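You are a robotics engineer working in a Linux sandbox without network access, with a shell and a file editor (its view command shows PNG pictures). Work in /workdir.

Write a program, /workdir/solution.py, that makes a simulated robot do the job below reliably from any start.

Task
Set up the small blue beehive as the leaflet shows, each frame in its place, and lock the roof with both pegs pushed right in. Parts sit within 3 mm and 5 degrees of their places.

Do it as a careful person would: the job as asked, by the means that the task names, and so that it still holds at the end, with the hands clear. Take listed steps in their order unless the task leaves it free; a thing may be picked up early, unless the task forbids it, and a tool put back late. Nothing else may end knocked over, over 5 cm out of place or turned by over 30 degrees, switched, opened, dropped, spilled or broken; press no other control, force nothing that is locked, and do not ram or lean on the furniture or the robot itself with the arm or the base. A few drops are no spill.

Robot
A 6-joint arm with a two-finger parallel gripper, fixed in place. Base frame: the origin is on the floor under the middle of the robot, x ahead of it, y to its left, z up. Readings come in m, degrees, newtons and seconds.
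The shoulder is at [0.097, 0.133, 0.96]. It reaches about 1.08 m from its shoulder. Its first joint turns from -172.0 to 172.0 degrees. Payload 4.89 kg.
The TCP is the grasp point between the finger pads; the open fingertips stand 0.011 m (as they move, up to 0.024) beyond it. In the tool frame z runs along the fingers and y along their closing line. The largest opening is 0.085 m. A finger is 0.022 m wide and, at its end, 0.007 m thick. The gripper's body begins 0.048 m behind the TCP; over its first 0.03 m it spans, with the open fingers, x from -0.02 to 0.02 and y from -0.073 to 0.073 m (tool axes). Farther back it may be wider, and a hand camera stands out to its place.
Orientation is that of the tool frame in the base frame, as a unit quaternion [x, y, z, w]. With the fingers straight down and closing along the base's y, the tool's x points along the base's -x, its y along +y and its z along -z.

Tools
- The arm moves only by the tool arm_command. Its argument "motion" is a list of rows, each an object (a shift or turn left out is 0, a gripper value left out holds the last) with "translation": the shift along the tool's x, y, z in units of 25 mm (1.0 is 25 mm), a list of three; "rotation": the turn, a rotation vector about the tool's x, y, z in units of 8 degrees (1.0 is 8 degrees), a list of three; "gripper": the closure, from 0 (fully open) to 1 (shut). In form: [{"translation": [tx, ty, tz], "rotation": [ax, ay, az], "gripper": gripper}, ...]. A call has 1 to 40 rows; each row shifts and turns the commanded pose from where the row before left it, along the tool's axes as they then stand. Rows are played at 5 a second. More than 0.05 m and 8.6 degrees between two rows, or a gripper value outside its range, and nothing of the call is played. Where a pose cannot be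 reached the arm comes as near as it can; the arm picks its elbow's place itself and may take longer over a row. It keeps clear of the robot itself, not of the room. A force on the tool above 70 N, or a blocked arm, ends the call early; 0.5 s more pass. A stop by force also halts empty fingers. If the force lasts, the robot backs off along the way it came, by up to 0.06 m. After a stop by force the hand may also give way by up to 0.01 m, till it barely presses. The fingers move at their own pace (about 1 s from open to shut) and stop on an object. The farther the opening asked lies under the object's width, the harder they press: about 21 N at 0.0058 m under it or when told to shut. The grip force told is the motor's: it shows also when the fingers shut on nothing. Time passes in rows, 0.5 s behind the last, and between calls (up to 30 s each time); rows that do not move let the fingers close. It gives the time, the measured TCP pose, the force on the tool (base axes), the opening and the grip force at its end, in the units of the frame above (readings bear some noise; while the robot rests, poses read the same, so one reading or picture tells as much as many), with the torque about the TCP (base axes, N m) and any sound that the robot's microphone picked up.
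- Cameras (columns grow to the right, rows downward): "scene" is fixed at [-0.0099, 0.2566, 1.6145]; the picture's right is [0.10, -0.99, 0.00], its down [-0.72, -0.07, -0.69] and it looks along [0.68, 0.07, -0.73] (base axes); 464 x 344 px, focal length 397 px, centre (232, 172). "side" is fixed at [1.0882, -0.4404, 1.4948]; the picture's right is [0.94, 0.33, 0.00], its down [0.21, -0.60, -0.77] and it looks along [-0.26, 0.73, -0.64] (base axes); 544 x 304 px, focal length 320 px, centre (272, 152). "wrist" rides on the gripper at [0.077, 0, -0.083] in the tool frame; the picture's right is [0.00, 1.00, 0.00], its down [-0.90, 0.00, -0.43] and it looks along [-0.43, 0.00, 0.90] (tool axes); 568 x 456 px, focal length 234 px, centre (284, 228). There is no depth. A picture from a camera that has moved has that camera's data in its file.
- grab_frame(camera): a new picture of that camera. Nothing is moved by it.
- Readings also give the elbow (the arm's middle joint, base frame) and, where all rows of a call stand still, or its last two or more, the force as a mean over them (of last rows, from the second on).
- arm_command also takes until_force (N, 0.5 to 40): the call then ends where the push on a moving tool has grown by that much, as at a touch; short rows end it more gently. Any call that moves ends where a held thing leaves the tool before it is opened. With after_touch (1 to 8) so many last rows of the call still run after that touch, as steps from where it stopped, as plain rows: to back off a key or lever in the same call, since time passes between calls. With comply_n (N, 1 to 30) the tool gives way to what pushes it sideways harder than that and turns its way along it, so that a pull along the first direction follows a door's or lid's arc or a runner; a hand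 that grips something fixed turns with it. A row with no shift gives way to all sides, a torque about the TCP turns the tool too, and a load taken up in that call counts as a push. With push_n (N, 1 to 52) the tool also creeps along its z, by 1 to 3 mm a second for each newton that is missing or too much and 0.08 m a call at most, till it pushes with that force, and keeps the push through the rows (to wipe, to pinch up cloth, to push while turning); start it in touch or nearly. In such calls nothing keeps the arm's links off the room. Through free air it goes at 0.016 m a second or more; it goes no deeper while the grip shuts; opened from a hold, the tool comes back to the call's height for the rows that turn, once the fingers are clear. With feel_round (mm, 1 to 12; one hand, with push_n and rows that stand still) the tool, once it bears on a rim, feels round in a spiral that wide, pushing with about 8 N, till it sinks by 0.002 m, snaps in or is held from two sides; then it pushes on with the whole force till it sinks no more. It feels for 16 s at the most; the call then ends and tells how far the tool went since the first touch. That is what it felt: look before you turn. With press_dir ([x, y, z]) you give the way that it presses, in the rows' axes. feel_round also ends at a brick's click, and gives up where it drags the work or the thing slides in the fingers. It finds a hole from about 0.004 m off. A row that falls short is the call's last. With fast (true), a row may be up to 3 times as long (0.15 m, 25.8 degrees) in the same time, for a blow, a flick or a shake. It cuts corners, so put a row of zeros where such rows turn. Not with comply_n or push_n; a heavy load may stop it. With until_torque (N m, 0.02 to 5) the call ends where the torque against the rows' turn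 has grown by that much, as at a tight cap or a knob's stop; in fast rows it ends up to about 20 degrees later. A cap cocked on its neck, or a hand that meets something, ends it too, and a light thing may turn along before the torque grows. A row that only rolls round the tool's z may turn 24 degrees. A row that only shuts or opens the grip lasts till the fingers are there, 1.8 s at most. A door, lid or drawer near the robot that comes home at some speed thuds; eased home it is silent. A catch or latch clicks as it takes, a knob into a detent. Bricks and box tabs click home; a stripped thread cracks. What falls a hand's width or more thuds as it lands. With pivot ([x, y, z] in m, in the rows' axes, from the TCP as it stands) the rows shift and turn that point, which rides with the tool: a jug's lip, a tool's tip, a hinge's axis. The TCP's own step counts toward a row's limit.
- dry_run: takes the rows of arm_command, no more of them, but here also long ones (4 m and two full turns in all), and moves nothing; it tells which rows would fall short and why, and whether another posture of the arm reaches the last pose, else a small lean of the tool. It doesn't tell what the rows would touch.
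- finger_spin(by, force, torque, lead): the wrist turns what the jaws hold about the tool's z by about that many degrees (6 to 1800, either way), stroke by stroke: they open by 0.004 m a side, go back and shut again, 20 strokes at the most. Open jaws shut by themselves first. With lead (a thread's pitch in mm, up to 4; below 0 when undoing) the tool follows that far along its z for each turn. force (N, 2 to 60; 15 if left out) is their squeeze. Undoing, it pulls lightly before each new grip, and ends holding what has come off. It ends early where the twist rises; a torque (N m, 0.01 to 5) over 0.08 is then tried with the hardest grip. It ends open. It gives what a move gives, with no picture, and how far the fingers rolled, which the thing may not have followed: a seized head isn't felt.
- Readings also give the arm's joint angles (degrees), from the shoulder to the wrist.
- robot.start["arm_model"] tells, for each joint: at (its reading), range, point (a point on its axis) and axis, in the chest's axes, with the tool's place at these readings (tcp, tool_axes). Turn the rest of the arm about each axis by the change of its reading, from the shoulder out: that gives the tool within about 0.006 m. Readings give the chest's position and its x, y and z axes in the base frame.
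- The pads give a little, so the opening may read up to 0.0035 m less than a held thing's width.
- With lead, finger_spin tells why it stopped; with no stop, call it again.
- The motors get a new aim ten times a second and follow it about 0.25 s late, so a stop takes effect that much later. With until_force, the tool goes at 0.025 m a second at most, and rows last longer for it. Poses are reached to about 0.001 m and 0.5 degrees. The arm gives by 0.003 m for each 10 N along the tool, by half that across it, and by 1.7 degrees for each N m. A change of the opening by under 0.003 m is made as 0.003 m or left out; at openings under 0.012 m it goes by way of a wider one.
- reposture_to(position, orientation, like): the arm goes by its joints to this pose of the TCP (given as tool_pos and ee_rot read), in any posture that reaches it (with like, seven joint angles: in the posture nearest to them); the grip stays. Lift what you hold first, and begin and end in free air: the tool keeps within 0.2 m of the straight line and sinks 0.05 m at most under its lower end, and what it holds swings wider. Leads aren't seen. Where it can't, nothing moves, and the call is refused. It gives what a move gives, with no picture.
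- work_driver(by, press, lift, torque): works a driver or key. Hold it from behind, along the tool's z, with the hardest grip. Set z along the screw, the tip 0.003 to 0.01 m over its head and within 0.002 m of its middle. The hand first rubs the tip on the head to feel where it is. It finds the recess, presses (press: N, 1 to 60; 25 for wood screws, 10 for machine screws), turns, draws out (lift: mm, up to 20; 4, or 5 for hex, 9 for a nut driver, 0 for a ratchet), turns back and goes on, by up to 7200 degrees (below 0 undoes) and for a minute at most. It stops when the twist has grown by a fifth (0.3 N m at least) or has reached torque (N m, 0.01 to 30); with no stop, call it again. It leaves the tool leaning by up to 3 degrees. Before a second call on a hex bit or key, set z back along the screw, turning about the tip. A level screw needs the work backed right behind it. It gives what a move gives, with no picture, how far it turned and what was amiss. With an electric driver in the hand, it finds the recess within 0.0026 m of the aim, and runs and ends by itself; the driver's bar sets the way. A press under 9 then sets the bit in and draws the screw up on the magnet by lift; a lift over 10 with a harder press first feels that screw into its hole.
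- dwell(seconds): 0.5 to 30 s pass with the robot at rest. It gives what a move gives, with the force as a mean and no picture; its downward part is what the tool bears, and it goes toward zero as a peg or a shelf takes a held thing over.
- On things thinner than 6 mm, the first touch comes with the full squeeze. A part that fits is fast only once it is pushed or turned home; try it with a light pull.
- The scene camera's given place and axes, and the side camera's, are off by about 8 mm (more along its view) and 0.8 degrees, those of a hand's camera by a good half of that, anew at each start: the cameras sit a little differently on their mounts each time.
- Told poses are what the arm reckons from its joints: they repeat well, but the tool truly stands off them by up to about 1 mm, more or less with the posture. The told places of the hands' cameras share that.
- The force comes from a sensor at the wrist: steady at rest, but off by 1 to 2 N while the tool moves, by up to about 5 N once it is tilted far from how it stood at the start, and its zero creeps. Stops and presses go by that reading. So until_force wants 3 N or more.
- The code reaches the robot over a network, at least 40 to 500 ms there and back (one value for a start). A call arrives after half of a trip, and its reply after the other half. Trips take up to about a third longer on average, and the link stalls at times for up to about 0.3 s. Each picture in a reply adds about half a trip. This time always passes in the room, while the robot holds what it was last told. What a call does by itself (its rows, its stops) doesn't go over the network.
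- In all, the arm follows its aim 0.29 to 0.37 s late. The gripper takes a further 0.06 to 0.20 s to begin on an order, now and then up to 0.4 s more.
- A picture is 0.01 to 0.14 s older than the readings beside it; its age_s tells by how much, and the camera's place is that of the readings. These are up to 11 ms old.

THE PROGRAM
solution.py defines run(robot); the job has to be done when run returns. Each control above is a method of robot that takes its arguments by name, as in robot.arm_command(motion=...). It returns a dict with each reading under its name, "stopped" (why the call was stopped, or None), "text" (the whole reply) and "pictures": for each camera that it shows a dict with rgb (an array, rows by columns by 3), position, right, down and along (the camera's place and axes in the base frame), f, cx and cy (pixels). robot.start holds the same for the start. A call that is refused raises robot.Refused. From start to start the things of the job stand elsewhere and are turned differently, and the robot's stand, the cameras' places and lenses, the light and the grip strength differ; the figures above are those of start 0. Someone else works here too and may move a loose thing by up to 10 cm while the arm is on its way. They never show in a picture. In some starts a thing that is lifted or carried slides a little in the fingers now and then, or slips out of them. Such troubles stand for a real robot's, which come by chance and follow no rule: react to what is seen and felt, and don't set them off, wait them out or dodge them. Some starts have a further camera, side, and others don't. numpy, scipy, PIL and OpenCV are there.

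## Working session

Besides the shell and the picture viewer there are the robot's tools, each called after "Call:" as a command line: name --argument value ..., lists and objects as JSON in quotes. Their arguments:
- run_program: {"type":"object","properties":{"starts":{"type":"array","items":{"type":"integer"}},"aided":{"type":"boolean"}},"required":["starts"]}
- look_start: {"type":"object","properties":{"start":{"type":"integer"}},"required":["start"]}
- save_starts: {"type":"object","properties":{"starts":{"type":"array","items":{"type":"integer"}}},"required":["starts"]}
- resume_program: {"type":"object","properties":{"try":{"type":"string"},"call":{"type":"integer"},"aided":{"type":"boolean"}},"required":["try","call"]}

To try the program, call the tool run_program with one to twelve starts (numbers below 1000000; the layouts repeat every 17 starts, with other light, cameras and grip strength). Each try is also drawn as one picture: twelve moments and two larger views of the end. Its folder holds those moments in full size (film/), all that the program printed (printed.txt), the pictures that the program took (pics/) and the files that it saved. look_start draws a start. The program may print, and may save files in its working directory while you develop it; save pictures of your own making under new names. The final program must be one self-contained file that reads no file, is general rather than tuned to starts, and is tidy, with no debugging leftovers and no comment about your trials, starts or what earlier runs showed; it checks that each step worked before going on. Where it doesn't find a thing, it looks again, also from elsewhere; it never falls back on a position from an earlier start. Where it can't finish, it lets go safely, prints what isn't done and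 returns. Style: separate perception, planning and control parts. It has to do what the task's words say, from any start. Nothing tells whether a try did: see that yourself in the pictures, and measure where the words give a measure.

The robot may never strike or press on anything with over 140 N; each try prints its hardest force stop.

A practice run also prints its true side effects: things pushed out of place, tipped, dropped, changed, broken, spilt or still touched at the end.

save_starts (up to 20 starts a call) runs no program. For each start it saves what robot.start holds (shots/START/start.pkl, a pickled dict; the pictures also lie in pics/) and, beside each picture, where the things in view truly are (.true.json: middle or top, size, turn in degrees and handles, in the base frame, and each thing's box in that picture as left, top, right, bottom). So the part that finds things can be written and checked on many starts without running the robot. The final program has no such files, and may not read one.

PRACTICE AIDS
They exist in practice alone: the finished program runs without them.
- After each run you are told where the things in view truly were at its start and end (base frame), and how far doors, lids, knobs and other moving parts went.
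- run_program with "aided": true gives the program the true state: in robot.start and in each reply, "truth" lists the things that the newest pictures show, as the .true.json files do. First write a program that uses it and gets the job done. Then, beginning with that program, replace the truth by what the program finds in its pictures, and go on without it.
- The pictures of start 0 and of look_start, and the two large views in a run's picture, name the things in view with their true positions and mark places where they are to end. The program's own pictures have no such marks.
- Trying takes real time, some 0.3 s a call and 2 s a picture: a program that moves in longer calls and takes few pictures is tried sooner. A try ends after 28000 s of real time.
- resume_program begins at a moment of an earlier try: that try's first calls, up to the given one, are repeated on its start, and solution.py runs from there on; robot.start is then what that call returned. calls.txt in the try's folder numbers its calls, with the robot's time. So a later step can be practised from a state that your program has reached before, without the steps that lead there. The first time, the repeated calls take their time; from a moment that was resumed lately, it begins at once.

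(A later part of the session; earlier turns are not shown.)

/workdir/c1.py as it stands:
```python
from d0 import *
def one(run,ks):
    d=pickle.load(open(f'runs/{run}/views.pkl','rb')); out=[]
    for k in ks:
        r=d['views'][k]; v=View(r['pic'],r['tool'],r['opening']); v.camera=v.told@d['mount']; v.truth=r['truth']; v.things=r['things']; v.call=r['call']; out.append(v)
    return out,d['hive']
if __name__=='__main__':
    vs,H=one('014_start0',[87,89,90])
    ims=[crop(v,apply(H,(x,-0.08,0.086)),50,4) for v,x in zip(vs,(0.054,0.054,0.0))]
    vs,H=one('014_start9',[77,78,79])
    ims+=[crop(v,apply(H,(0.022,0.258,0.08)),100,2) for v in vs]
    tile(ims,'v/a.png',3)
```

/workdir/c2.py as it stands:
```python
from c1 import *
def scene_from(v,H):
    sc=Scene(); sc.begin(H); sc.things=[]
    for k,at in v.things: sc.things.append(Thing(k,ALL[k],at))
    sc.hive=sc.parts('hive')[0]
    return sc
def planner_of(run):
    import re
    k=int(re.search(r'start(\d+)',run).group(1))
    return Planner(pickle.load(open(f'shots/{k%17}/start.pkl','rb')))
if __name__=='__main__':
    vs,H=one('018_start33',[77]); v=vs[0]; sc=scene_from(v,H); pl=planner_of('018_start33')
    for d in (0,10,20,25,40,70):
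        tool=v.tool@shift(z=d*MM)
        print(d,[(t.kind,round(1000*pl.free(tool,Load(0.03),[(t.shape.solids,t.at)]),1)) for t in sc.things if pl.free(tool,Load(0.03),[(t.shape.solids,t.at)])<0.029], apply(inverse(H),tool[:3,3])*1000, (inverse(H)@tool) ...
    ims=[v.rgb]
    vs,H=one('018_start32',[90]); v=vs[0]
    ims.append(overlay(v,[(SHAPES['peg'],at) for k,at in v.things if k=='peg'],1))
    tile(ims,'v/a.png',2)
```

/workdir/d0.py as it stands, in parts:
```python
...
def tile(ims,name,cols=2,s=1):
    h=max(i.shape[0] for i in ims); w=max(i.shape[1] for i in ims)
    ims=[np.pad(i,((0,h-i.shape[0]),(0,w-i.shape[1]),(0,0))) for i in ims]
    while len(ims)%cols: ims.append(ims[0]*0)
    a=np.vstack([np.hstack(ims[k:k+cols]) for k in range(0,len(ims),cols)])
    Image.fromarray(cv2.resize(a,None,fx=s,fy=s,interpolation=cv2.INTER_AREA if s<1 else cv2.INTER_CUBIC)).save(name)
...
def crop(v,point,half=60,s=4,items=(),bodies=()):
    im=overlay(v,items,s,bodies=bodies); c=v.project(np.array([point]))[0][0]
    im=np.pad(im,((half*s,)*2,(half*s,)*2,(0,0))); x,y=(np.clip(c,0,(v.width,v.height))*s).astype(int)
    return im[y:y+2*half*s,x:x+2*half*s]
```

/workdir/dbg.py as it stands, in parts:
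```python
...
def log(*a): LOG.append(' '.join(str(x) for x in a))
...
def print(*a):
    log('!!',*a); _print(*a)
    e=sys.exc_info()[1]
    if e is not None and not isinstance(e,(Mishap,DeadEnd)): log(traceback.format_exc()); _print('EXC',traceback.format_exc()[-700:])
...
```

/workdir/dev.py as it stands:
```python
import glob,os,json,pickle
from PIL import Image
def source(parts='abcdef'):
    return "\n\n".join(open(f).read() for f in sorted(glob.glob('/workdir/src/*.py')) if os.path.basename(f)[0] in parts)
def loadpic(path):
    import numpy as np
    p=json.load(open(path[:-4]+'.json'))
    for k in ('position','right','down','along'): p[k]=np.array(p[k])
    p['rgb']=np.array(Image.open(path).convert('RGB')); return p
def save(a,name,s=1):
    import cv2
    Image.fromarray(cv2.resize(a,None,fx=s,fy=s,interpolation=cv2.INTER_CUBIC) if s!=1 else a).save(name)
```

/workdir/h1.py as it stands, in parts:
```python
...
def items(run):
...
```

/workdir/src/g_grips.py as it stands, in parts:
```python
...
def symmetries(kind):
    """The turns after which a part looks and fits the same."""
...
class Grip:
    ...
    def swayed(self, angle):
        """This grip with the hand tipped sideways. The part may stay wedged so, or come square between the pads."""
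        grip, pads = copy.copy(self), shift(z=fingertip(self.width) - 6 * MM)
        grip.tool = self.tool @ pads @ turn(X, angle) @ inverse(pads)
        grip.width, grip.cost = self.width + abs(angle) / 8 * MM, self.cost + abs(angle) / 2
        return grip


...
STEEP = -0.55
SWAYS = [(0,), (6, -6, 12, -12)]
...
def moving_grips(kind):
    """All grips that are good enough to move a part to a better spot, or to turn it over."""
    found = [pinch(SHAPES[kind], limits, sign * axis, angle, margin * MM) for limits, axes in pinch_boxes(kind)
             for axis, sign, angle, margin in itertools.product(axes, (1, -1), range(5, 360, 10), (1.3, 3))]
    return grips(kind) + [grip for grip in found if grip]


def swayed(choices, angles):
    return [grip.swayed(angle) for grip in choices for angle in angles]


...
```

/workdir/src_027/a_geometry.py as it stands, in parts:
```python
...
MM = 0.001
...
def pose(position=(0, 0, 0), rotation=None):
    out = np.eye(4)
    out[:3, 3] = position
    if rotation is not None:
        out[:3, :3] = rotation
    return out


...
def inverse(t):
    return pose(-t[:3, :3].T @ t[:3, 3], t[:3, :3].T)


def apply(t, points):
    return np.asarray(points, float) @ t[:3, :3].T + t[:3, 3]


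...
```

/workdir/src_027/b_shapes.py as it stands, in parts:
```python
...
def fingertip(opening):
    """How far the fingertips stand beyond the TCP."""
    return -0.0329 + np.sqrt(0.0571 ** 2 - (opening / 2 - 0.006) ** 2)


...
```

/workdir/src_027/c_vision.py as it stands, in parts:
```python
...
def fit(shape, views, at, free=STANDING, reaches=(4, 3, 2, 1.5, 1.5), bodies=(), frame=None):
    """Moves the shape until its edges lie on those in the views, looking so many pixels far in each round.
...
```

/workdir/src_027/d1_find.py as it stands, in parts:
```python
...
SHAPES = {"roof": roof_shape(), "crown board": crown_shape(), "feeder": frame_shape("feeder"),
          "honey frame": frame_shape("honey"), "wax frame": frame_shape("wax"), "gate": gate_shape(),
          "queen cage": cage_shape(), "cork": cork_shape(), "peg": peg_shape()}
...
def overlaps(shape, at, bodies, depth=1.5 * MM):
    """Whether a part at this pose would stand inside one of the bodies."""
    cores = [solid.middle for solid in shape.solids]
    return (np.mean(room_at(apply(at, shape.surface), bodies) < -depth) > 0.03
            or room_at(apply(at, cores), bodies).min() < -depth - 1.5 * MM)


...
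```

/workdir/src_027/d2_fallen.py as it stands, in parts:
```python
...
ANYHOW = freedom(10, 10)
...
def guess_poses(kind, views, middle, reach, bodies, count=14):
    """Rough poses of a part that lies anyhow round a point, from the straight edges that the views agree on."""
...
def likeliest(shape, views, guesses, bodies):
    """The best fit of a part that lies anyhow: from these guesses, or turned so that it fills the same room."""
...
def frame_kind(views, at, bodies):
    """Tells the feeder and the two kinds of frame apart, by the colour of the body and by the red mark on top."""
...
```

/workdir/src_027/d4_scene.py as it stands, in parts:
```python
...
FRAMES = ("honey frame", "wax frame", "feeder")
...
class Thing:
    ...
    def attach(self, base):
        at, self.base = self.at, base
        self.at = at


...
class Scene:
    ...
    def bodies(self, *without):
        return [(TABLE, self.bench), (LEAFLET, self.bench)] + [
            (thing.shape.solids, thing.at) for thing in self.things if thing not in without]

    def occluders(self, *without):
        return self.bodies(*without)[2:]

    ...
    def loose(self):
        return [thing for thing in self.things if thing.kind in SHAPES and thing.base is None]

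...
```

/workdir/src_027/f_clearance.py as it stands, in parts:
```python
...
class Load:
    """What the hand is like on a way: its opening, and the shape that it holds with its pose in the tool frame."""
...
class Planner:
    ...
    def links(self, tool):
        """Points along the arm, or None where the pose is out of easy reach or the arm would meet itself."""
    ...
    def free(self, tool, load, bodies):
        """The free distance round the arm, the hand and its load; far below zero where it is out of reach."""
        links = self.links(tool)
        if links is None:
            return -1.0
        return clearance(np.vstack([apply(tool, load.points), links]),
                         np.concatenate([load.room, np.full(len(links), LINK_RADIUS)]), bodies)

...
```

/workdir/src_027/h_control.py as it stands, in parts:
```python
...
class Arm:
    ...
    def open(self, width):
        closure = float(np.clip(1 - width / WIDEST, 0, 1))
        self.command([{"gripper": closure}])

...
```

View /workdir/v/a.png

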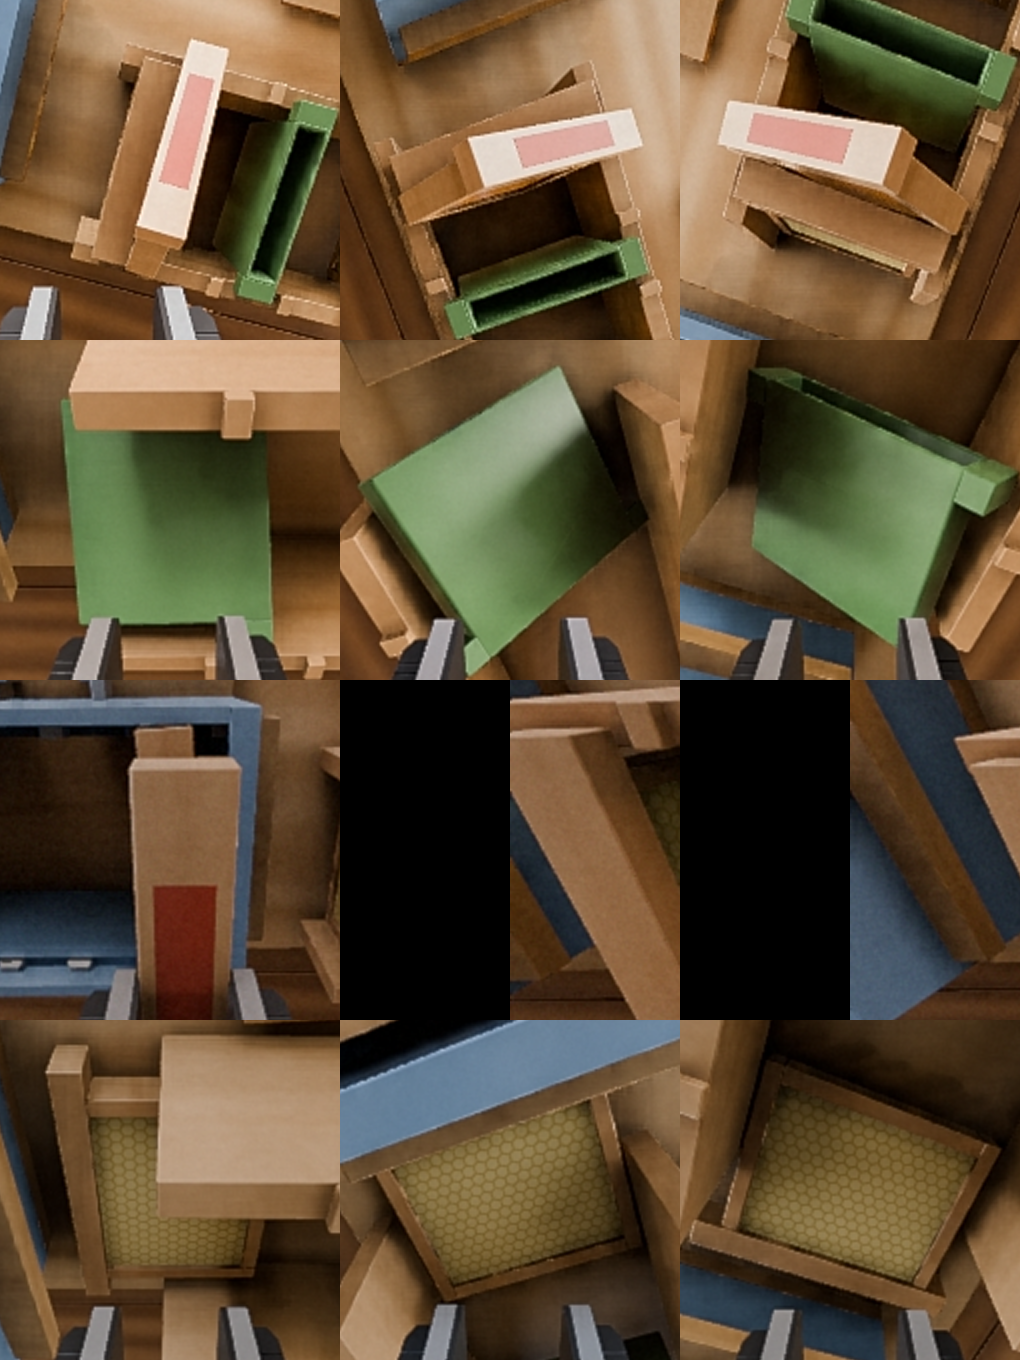

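```bash
cd /workdir && cat > w8.py <<'E'
from c2 import *
def case(run,k,kind,near=None):
    vs,H=one(run,[k]); sc=scene_from(vs[0],H); pl=planner_of(run)
    for t in sc.things:
        if t.kind in FRAMES and abs(apply(inverse(H),t.middle)[2]-0.0675)<0.002 and abs(apply(inverse(H),t.middle)[0])<0.08: t.attach(sc.hive)
    t=min([t for t in sc.loose() if t.kind==kind],key=lambda t:np.linalg.norm(t.middle-apply(H,MM*np.array(near))))
    return vs[0],H,sc,pl,t
def best(pl,sc,t,at,H,sways=(0,),n=4):
    out=[]; bodies=sc.bodies(t)
    for sym in symmetries(t.kind):
        for g in swayed(moving_grips(t.kind),sways):
            tool=at@sym@g.tool
            if tool[2,2]<STEEP and pl.links(tool) is not None: out.append((pl.free(tool,Load(g.width+0.006),bodies),tool,g))
    out.sort(key=lambda o:-o[0])
    for f,tool,g in out[:n]:
        L=inverse(H)@tool
        print('   %.1f'%(f*1000),'w%.0f'%(g.width*1000),(apply(L,(0,0,fingertip(g.width)))*1000).round(),L[:3,2],[(x.kind,round(float(1000*q),1)) for x in sc.things if x is not t and (q:=pl.free(tool,Load(g.width+0.006),[(x.shape.solids,x.at)]))<0.002])
CASES={'3':('031_start3',77,'feeder',(-186,35,43)),'9':('031_start9',26,'honey frame',(-71,0,76)),'9b':('031_start9',38,'honey frame',(-71,0,76)),'11':('031_start11',79,'wax frame',(-164,29,8))}
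if __name__=='__main__':
  for name,c in CASES.items():
    v,H,sc,pl,t=case(*c); print(name,inverse(H)@t.at); print([o for o in v.truth if np.linalg.norm(np.array(o['centre'])-t.middle)<0.02])
    best(pl,sc,t,t.at,H); best(pl,sc,t,t.at,H,SWAYS[1])
    if name=='11':
        for d in ((18,0),(18,6)):
            at=pose(H[:3,:2]@d*MM)@t.at; print(d); best(pl,sc,t,at,H); best(pl,sc,t,at,H,SWAYS[1])
E
python w8.py
```

```text
3 [[ 0.14 -0.06 -0.99 -0.23]
 [-0.59  0.79 -0.13  0.03]
 [ 0.79  0.61  0.08  0.05]
 [ 0.    0.    0.    1.  ]]
[{'name': 'frame feeder', 'centre': [0.459, 0.461, 0.794], 'size': [0.022, 0.12, 0.085], 'yaw': -120.0, 'tilt': 85, 'foot_top_z': [0.745, 0.844]}]
   -3.1 w12 [-225.   73.   81.] [-0.01 -0.47 -0.88] [('rack', -3.1)]
   -3.4 w12 [-225.   75.   81.] [-0.03 -0.31 -0.95] [('rack', -3.4)]
   -3.6 w12 [-225.   73.   81.] [-0.01 -0.47 -0.88] [('rack', -3.6)]
   -3.9 w12 [-225.   75.   81.] [-0.03 -0.31 -0.95] [('rack', -3.9)]
   -2.7 w13 [-224.   73.   81.] [ 0.1  -0.45 -0.89] [('rack', -2.7)]
   -2.9 w13 [-224.   73.   81.] [ 0.1  -0.45 -0.89] [('rack', -2.9)]
   -2.9 w13 [-226.   73.   81.] [-0.11 -0.48 -0.87] [('rack', -2.9)]
   -3.2 w14 [-224.   73.   81.] [ 0.2  -0.43 -0.88] [('rack', -3.2)]
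9 [[-1.    0.04 -0.01 -0.07]
 [-0.04 -1.   -0.    0.  ]
 [-0.01 -0.    1.    0.12]
 [ 0.    0.    0.    1.  ]]
[{'name': 'red-marked honey frame', 'centre': [0.657, 0.496, 0.827], 'size': [0.022, 0.12, 0.085], 'yaw': -43.0, 'tilt': 0, 'foot_top_z': [0.785, 0.87]}]
   -2.4 w22 [-72.   1. 112.] [ 0.01  0.18 -0.98] [('hive', -2.4)]
   -3.1 w22 [-72.  -1. 112.] [ 0.02 -0.17 -0.99] [('hive', -3.1)]
   -3.2 w22 [-72.   0. 110.] [ 0.01  0.   -1.  ] [('hive', -3.2)]
   -3.2 w22 [-72.   0. 110.] [ 0.01  0.   -1.  ] [('hive', -3.2)]
   -1.1 w24 [-73.  -1. 112.] [-0.19 -0.18 -0.97] [('hive', -1.1)]
   -1.1 w24 [-73.   1. 112.] [-0.2   0.16 -0.97] [('hive', -1.1)]
   -1.4 w24 [-73.   0. 110.] [-0.19 -0.01 -0.98] [('hive', -1.4)]
   -1.4 w24 [-73.   0. 110.] [-0.19 -0.01 -0.98] [('hive', -1.4)]
9b [[-1.    0.03 -0.02 -0.07]
 [-0.03 -1.    0.07  0.  ]
 [-0.02  0.07  1.    0.11]
 [ 0.    0.    0.    1.  ]]
[{'name': 'red-marked honey frame', 'centre': [0.656, 0.494, 0.824], 'size': [0.022, 0.12, 0.085], 'yaw': -43.0, 'tilt': 4, 'foot_top_z': [0.777, 0.87]}]
   -2.4 w22 [-71.   1. 108.] [ 0.02  0.11 -0.99] [('hive', -2.4)]
   -3.2 w22 [-70.  -1. 108.] [ 0.03 -0.24 -0.97] [('hive', -3.2)]
   -4.3 w22 [-70.  -0. 106.] [ 0.02 -0.07 -1.  ] [('hive', -4.3)]
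   -4.4 w22 [-69. -33. 104.] [ 0.03 -0.48 -0.88] [('hive', -4.4)]
   -1.0 w24 [-70. -42. 108.] [-0.21  0.5  -0.84] [('hive', -1.0)]
   -1.3 w24 [-70. -43. 107.] [-0.2   0.35 -0.92] [('hive', -1.3)]
   -1.6 w24 [-70. -44. 105.] [-0.19  0.18 -0.96] [('hive', -1.6)]
   -2.0 w24 [-70. -41. 110.] [-0.21  0.64 -0.74] [('hive', -2.0)]
11 [[-0.02 -0.01  1.   -0.12]
 [-0.04 -1.   -0.01  0.03]
 [ 1.   -0.04  0.02  0.01]
 [ 0.    0.    0.    1.  ]]
[{'name': 'pale wax frame', 'centre': [0.54, 0.651, 0.762], 'size': [0.022, 0.12, 0.085], 'yaw': -46.0, 'tilt': 88, 'foot_top_z': [0.75, 0.774]}]
   -9.5 w12 [-126.   89.    5.] [ 0.02 -0.05 -1.  ] [('hive', -8.6), ('rack', -9.5), ('honey frame', -4.9)]
   -9.8 w12 [-127.  -34.    6.] [ 0.02  0.6  -0.8 ] [('hive', -9.8), ('board', 0.1), ('honey frame', 0.8)]
   -9.8 w12 [-127.  -32.    8.] [ 0.02  0.73 -0.68] [('hive', -9.8), ('board', 0.2), ('crown board', 0.6)]
   -9.9 w12 [-127.  -34.    4.] [ 0.02  0.46 -0.89] [('hive', -9.9), ('board', 0.0), ('rack', 0.7), ('honey frame', -1.1)]
   -6.7 w14 [-125.  -32.    8.] [ 0.23  0.72 -0.66] [('hive', -4.7), ('board', -5.2), ('crown board', -6.7)]
   -8.3 w14 [-125.  -34.    6.] [ 0.23  0.59 -0.77] [('hive', -8.3), ('board', -2.6), ('rack', -0.0)]
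   -8.4 w13 [-126.  -32.    8.] [ 0.13  0.73 -0.67] [('hive', -8.4), ('board', -1.0), ('crown board', -6.9)]
   -8.8 w14 [-125.  -34.    5.] [ 0.23  0.45 -0.86] [('hive', -8.8), ('board', -3.0), ('rack', -4.0)]
(18, 0)
   -9.9 w12 [-109.  -32.    8.] [ 0.02  0.73 -0.68] [('hive', -9.9), ('board', 0.1)]
   -10.0 w12 [-109.  -34.    6.] [ 0.02  0.6  -0.8 ] [('hive', -10.0), ('board', 0.1), ('honey frame', -3.6)]
   -10.5 w12 [-108.   89.    5.] [ 0.02 -0.05 -1.  ] [('hive', -10.5), ('rack', -2.6), ('honey frame', -4.9)]
   -17.4 w12 [-109.  -34.    4.] [ 0.02  0.46 -0.89] [('hive', -17.4), ('board', -0.0), ('honey frame', -9.5)]
   -9.5 w14 [-110.  -34.    6.] [-0.19  0.59 -0.78] [('hive', -9.5), ('board', -1.9), ('honey frame', -8.2), ('wax frame', -2.8)]
   -9.6 w13 [-109.  -32.    8.] [-0.08  0.73 -0.68] [('hive', -9.6), ('board', -0.3), ('honey frame', -2.3)]
   -9.7 w14 [-110.  -34.    6.] [-0.19  0.59 -0.78] [('hive', -9.7), ('board', -1.9), ('honey frame', -8.2), ('wax frame', -3.0)]
   -9.7 w14 [-107.  -34.    5.] [ 0.23  0.45 -0.86] [('hive', -9.7), ('board', -3.0), ('rack', -0.1), ('honey frame', -3.3)]
(18, 6)
   -9.6 w12 [-108.   95.    5.] [ 0.02 -0.05 -1.  ] [('hive', -9.6), ('rack', -2.5), ('honey frame', -4.9)]
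   -9.9 w12 [-109.  -26.    8.] [ 0.02  0.73 -0.68] [('hive', -9.9), ('board', 0.1), ('honey frame', -3.4)]
   -10.0 w12 [-109.  -28.    6.] [ 0.02  0.6  -0.8 ] [('hive', -10.0), ('board', 0.1), ('honey frame', -9.5)]
   -22.8 w12 [-109.  -28.    4.] [ 0.02  0.46 -0.89] [('hive', -22.8), ('board', -0.0), ('honey frame', -10.7)]
   -7.9 w13 [-107.   95.    6.] [ 0.13 -0.05 -0.99] [('hive', -7.9), ('rack', -7.2), ('honey frame', -0.8)]
   -8.2 w14 [-107.   95.    6.] [ 0.23 -0.05 -0.97] [('hive', -6.1), ('rack', -8.2)]
   -9.1 w13 [-108.   95.    5.] [-0.08 -0.05 -1.  ] [('hive', -9.1), ('honey frame', -8.5)]
   -9.4 w13 [-108.  -26.    8.] [ 0.13  0.73 -0.67] [('hive', -9.4), ('board', -1.0), ('honey frame', -0.9)]
```

```bash
cd /workdir && grep -n "BODY_COLOURS\b" -A3 src/d1_find.py | head -20; grep -n "class Colours" -A48 src/c_vision.py; cat > w9.py <<'E'
from c2 import *
import re
L=open('runs/031_start2/log.txt').read().split('\n'); i=max(k for k,l in enumerate(L) if l.startswith('DROP')); print('\n'.join(l[:150] for l in L[i:i+12]))
vs,H=one('031_start2',range(51,56)); sc=scene_from(vs[0],H); kind='honey frame'; shape=SHAPES[kind]
print([(t.kind,(apply(inverse(H),t.middle)*1000).round()) for t in sc.things if t.kind in FRAMES])
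mid=apply(H,(-0.15,0.03,0.05))
g=guess_poses(kind,vs,mid,0.25,sc.bodies())
for at in g[:8]:
    f=fit(shape,vs,at,ANYHOW,(5,4,3,2,1.5,1.5),sc.occluders()); print((apply(inverse(H)@f.at,shape.middle)*1000).round(),round(f.support,2),f.count,overlaps(shape,f.at,sc.occluders(),3*MM))
b=likeliest(shape,vs,g,sc.occluders()); print(b.support,b.count,apply(inverse(H)@b.at,shape.middle),frame_kind(vs,b.at,sc.occluders()))
tile([crop(v,np.array((0.583,0.538,0.853)),70,3,[(shape,b.at)],sc.occluders()) for v in vs],'v/a.png',3)
E
python w9.py
```

```text
134:BODY_COLOURS = {"feeder": "green", "gate": "yellow", "queen cage": "pink", "roof": "grey", "peg": "brown"}
135-
136-
137-def top_faces(kind):
DROP honey frame row 15 of 30 w 0.0
!! honey frame in slot 4: the honey frame slipped out
   recover held=honey frame holds=False part [-167.   37.  186.]
   stray honey frame v[51, 52, 53, 54, 55] near [-167.   37.] None
   stray honey frame v[56, 57, 58, 59, 60] near [-220.   90.] None
   gone wax frame v56 0.28/210
   track wax frame v[56, 57, 58, 59, 60] False d=[0.0 0.0 0.0 0.0 0.0 0.0] 0.36/826 0.39/552 0.31/612 0.36/698 0.36/1012
   stray honey frame v[56, 57, 58, 59, 60] near [-220.   90.] None
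   stray wax frame v[56, 57, 58, 59, 60] near [-220.   90.] [-203.   29.  101.] tilt 37
   refit wax frame v[56, 57, 58, 59, 60, 61, 62, 63] True d=[-0.1 -0.1 0.1 0.0 -0.1 0.1] 0.88/1527 0.88/1527 0.54/1679 0.54/1679 0.88/1527 0.88/1527 0
   stray honey frame v[64, 65, 66, 67, 68] near [ 0. 90.] None
   stray honey frame v[69, 70, 71, 72, 73] near [-220. -140.] None
[('feeder', array([-275.,   30.,   55.])), ('wax frame', array([-183.,   30.,   55.])), ('wax frame', array([-367.,   30.,   55.])), ('honey frame', array([-72.,   0.,  68.]))]
[-204.   29.  101.] 0.92 1024 False
[-204.   29.  101.] 0.92 1024 False
[-204.   29.  101.] 0.92 1024 False
[-204.   29.  101.] 0.92 1024 False
[-203.   28.  101.] 0.74 1034 False
[-204.   29.  101.] 0.8 1033 False
[-204.   29.  101.] 0.92 1024 False
[-204.    9.   85.] 0.63 943 False
0.921875 1024 [-0.2   0.03  0.1 ] wax frame
```

View /workdir/v/a.png

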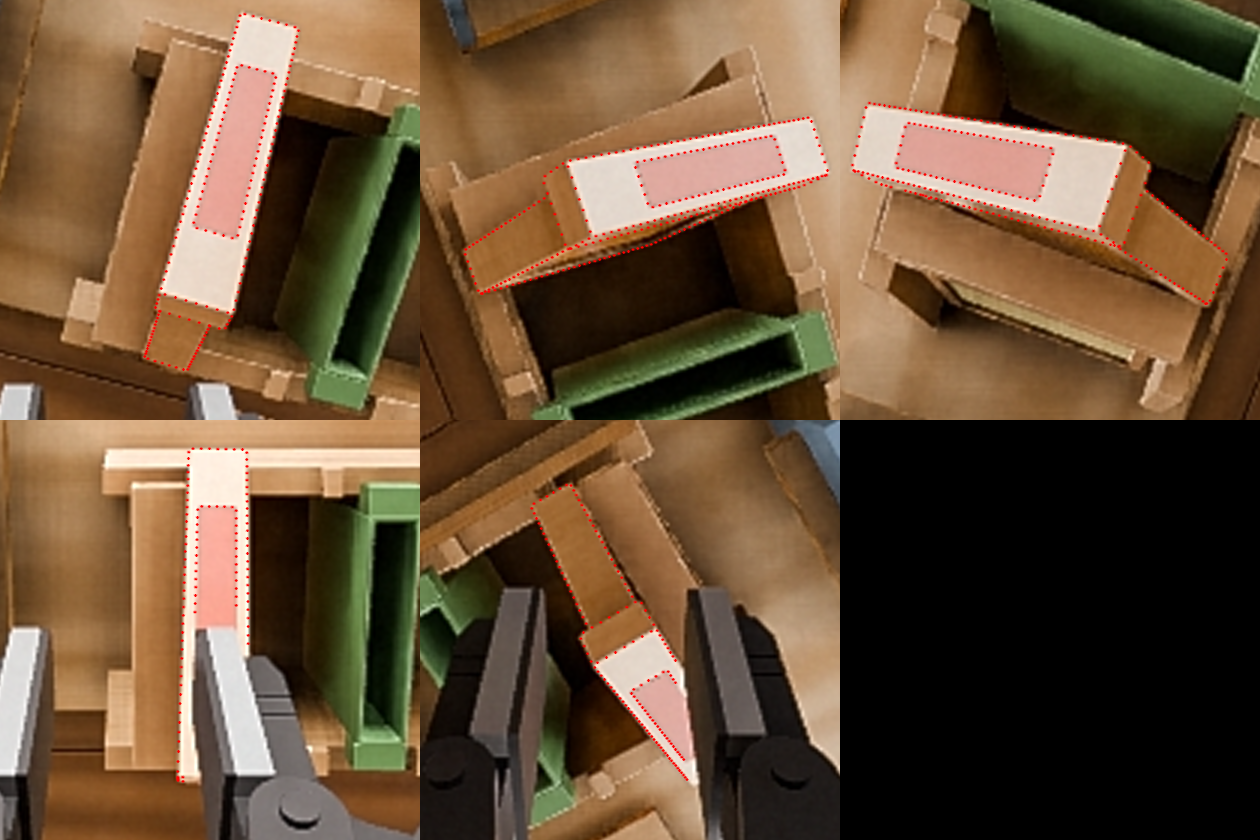

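```bash
cd /workdir && ls && wc -l src/*.py && cat build.py
```

```text
base_explore.py
build.py
c1.py
c2.py
cache_027_start121.pkl
cache_027_start123.pkl
cal10.pkl
cap1.py
capture_base.py
crown.pkl
d0.py
d1.py
d2.py
d3.py
dbg.py
dev.py
drop0.py
drops
exp1.py
exp2.py
exp3.py
f.sh
fake.py
frames_only.py
g1.py
g1_new.txt
g1_old.txt
g2.py
g3.py
g4.py
g5.py
h1.pkl
h1.py
k0.py
k1.py
k2.py
k3.py
k4.py
k5.py
k6.py
k7.py
lay.py
lg.sh
m0.py
m1.py
m10.py
m2.py
m3.py
m4.py
m5.py
m6.py
m7.py
m8.py
m9.py
mk.py
old_b.py
pics
pre_tidy.py
q1.py
q10.py
q11.py
q12.py
q2.py
q3.py
q4.py
q5.py
q6.py
q7.py
q8.py
q9.py
r1.py
r10.py
r2.py
r3.py
r4.py
r5.py
r6.py
r7.py
r8.py
r9.py
reg.py
rp.py
runs
s1.py
shots
sm.py
solution.py
solution_027.py
src
src_014
src_015
src_023
src_024
src_027
start0
stock.pkl
stock0.pkl
stock1.pkl
t.py
t1.py
t2.py
t3.py
t4.py
t5.py
t6.py
tools.py
u1.py
u10.py
u11.py
u11_0.pkl
u11_1.pkl
u12.py
u13.py
u14.py
u15.py
u16.py
u17.py
u17_0.pkl
u17_1.pkl
u18.py
u2.py
u3.py
u4.py
u5.pkl
u5.py
u6.py
u7.py
u8.pkl
u8.py
u9.py
v
w1.py
w2.py
w3.pkl
w3.py
w4.py
w5.py
w6.py
w7.py
w8.py
w9.py
   304 src/a_geometry.py
   166 src/b_shapes.py
   315 src/c_vision.py
   214 src/d1_find.py
   168 src/d2_fallen.py
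    98 src/d3_hive.py
   220 src/d4_scene.py
    85 src/e_kinematics.py
   175 src/f_clearance.py
   332 src/g_grips.py
   158 src/h_control.py
   547 src/i_job.py
  2782 total
import sys
from dev import source
s=source('abcdefghi')
if len(sys.argv)>1: s+=open('dbg.py').read()+''.join('\n'+x+'\n' for x in sys.argv[2:])
open('solution.py','w').write(s); compile(s,'solution.py','exec')
```

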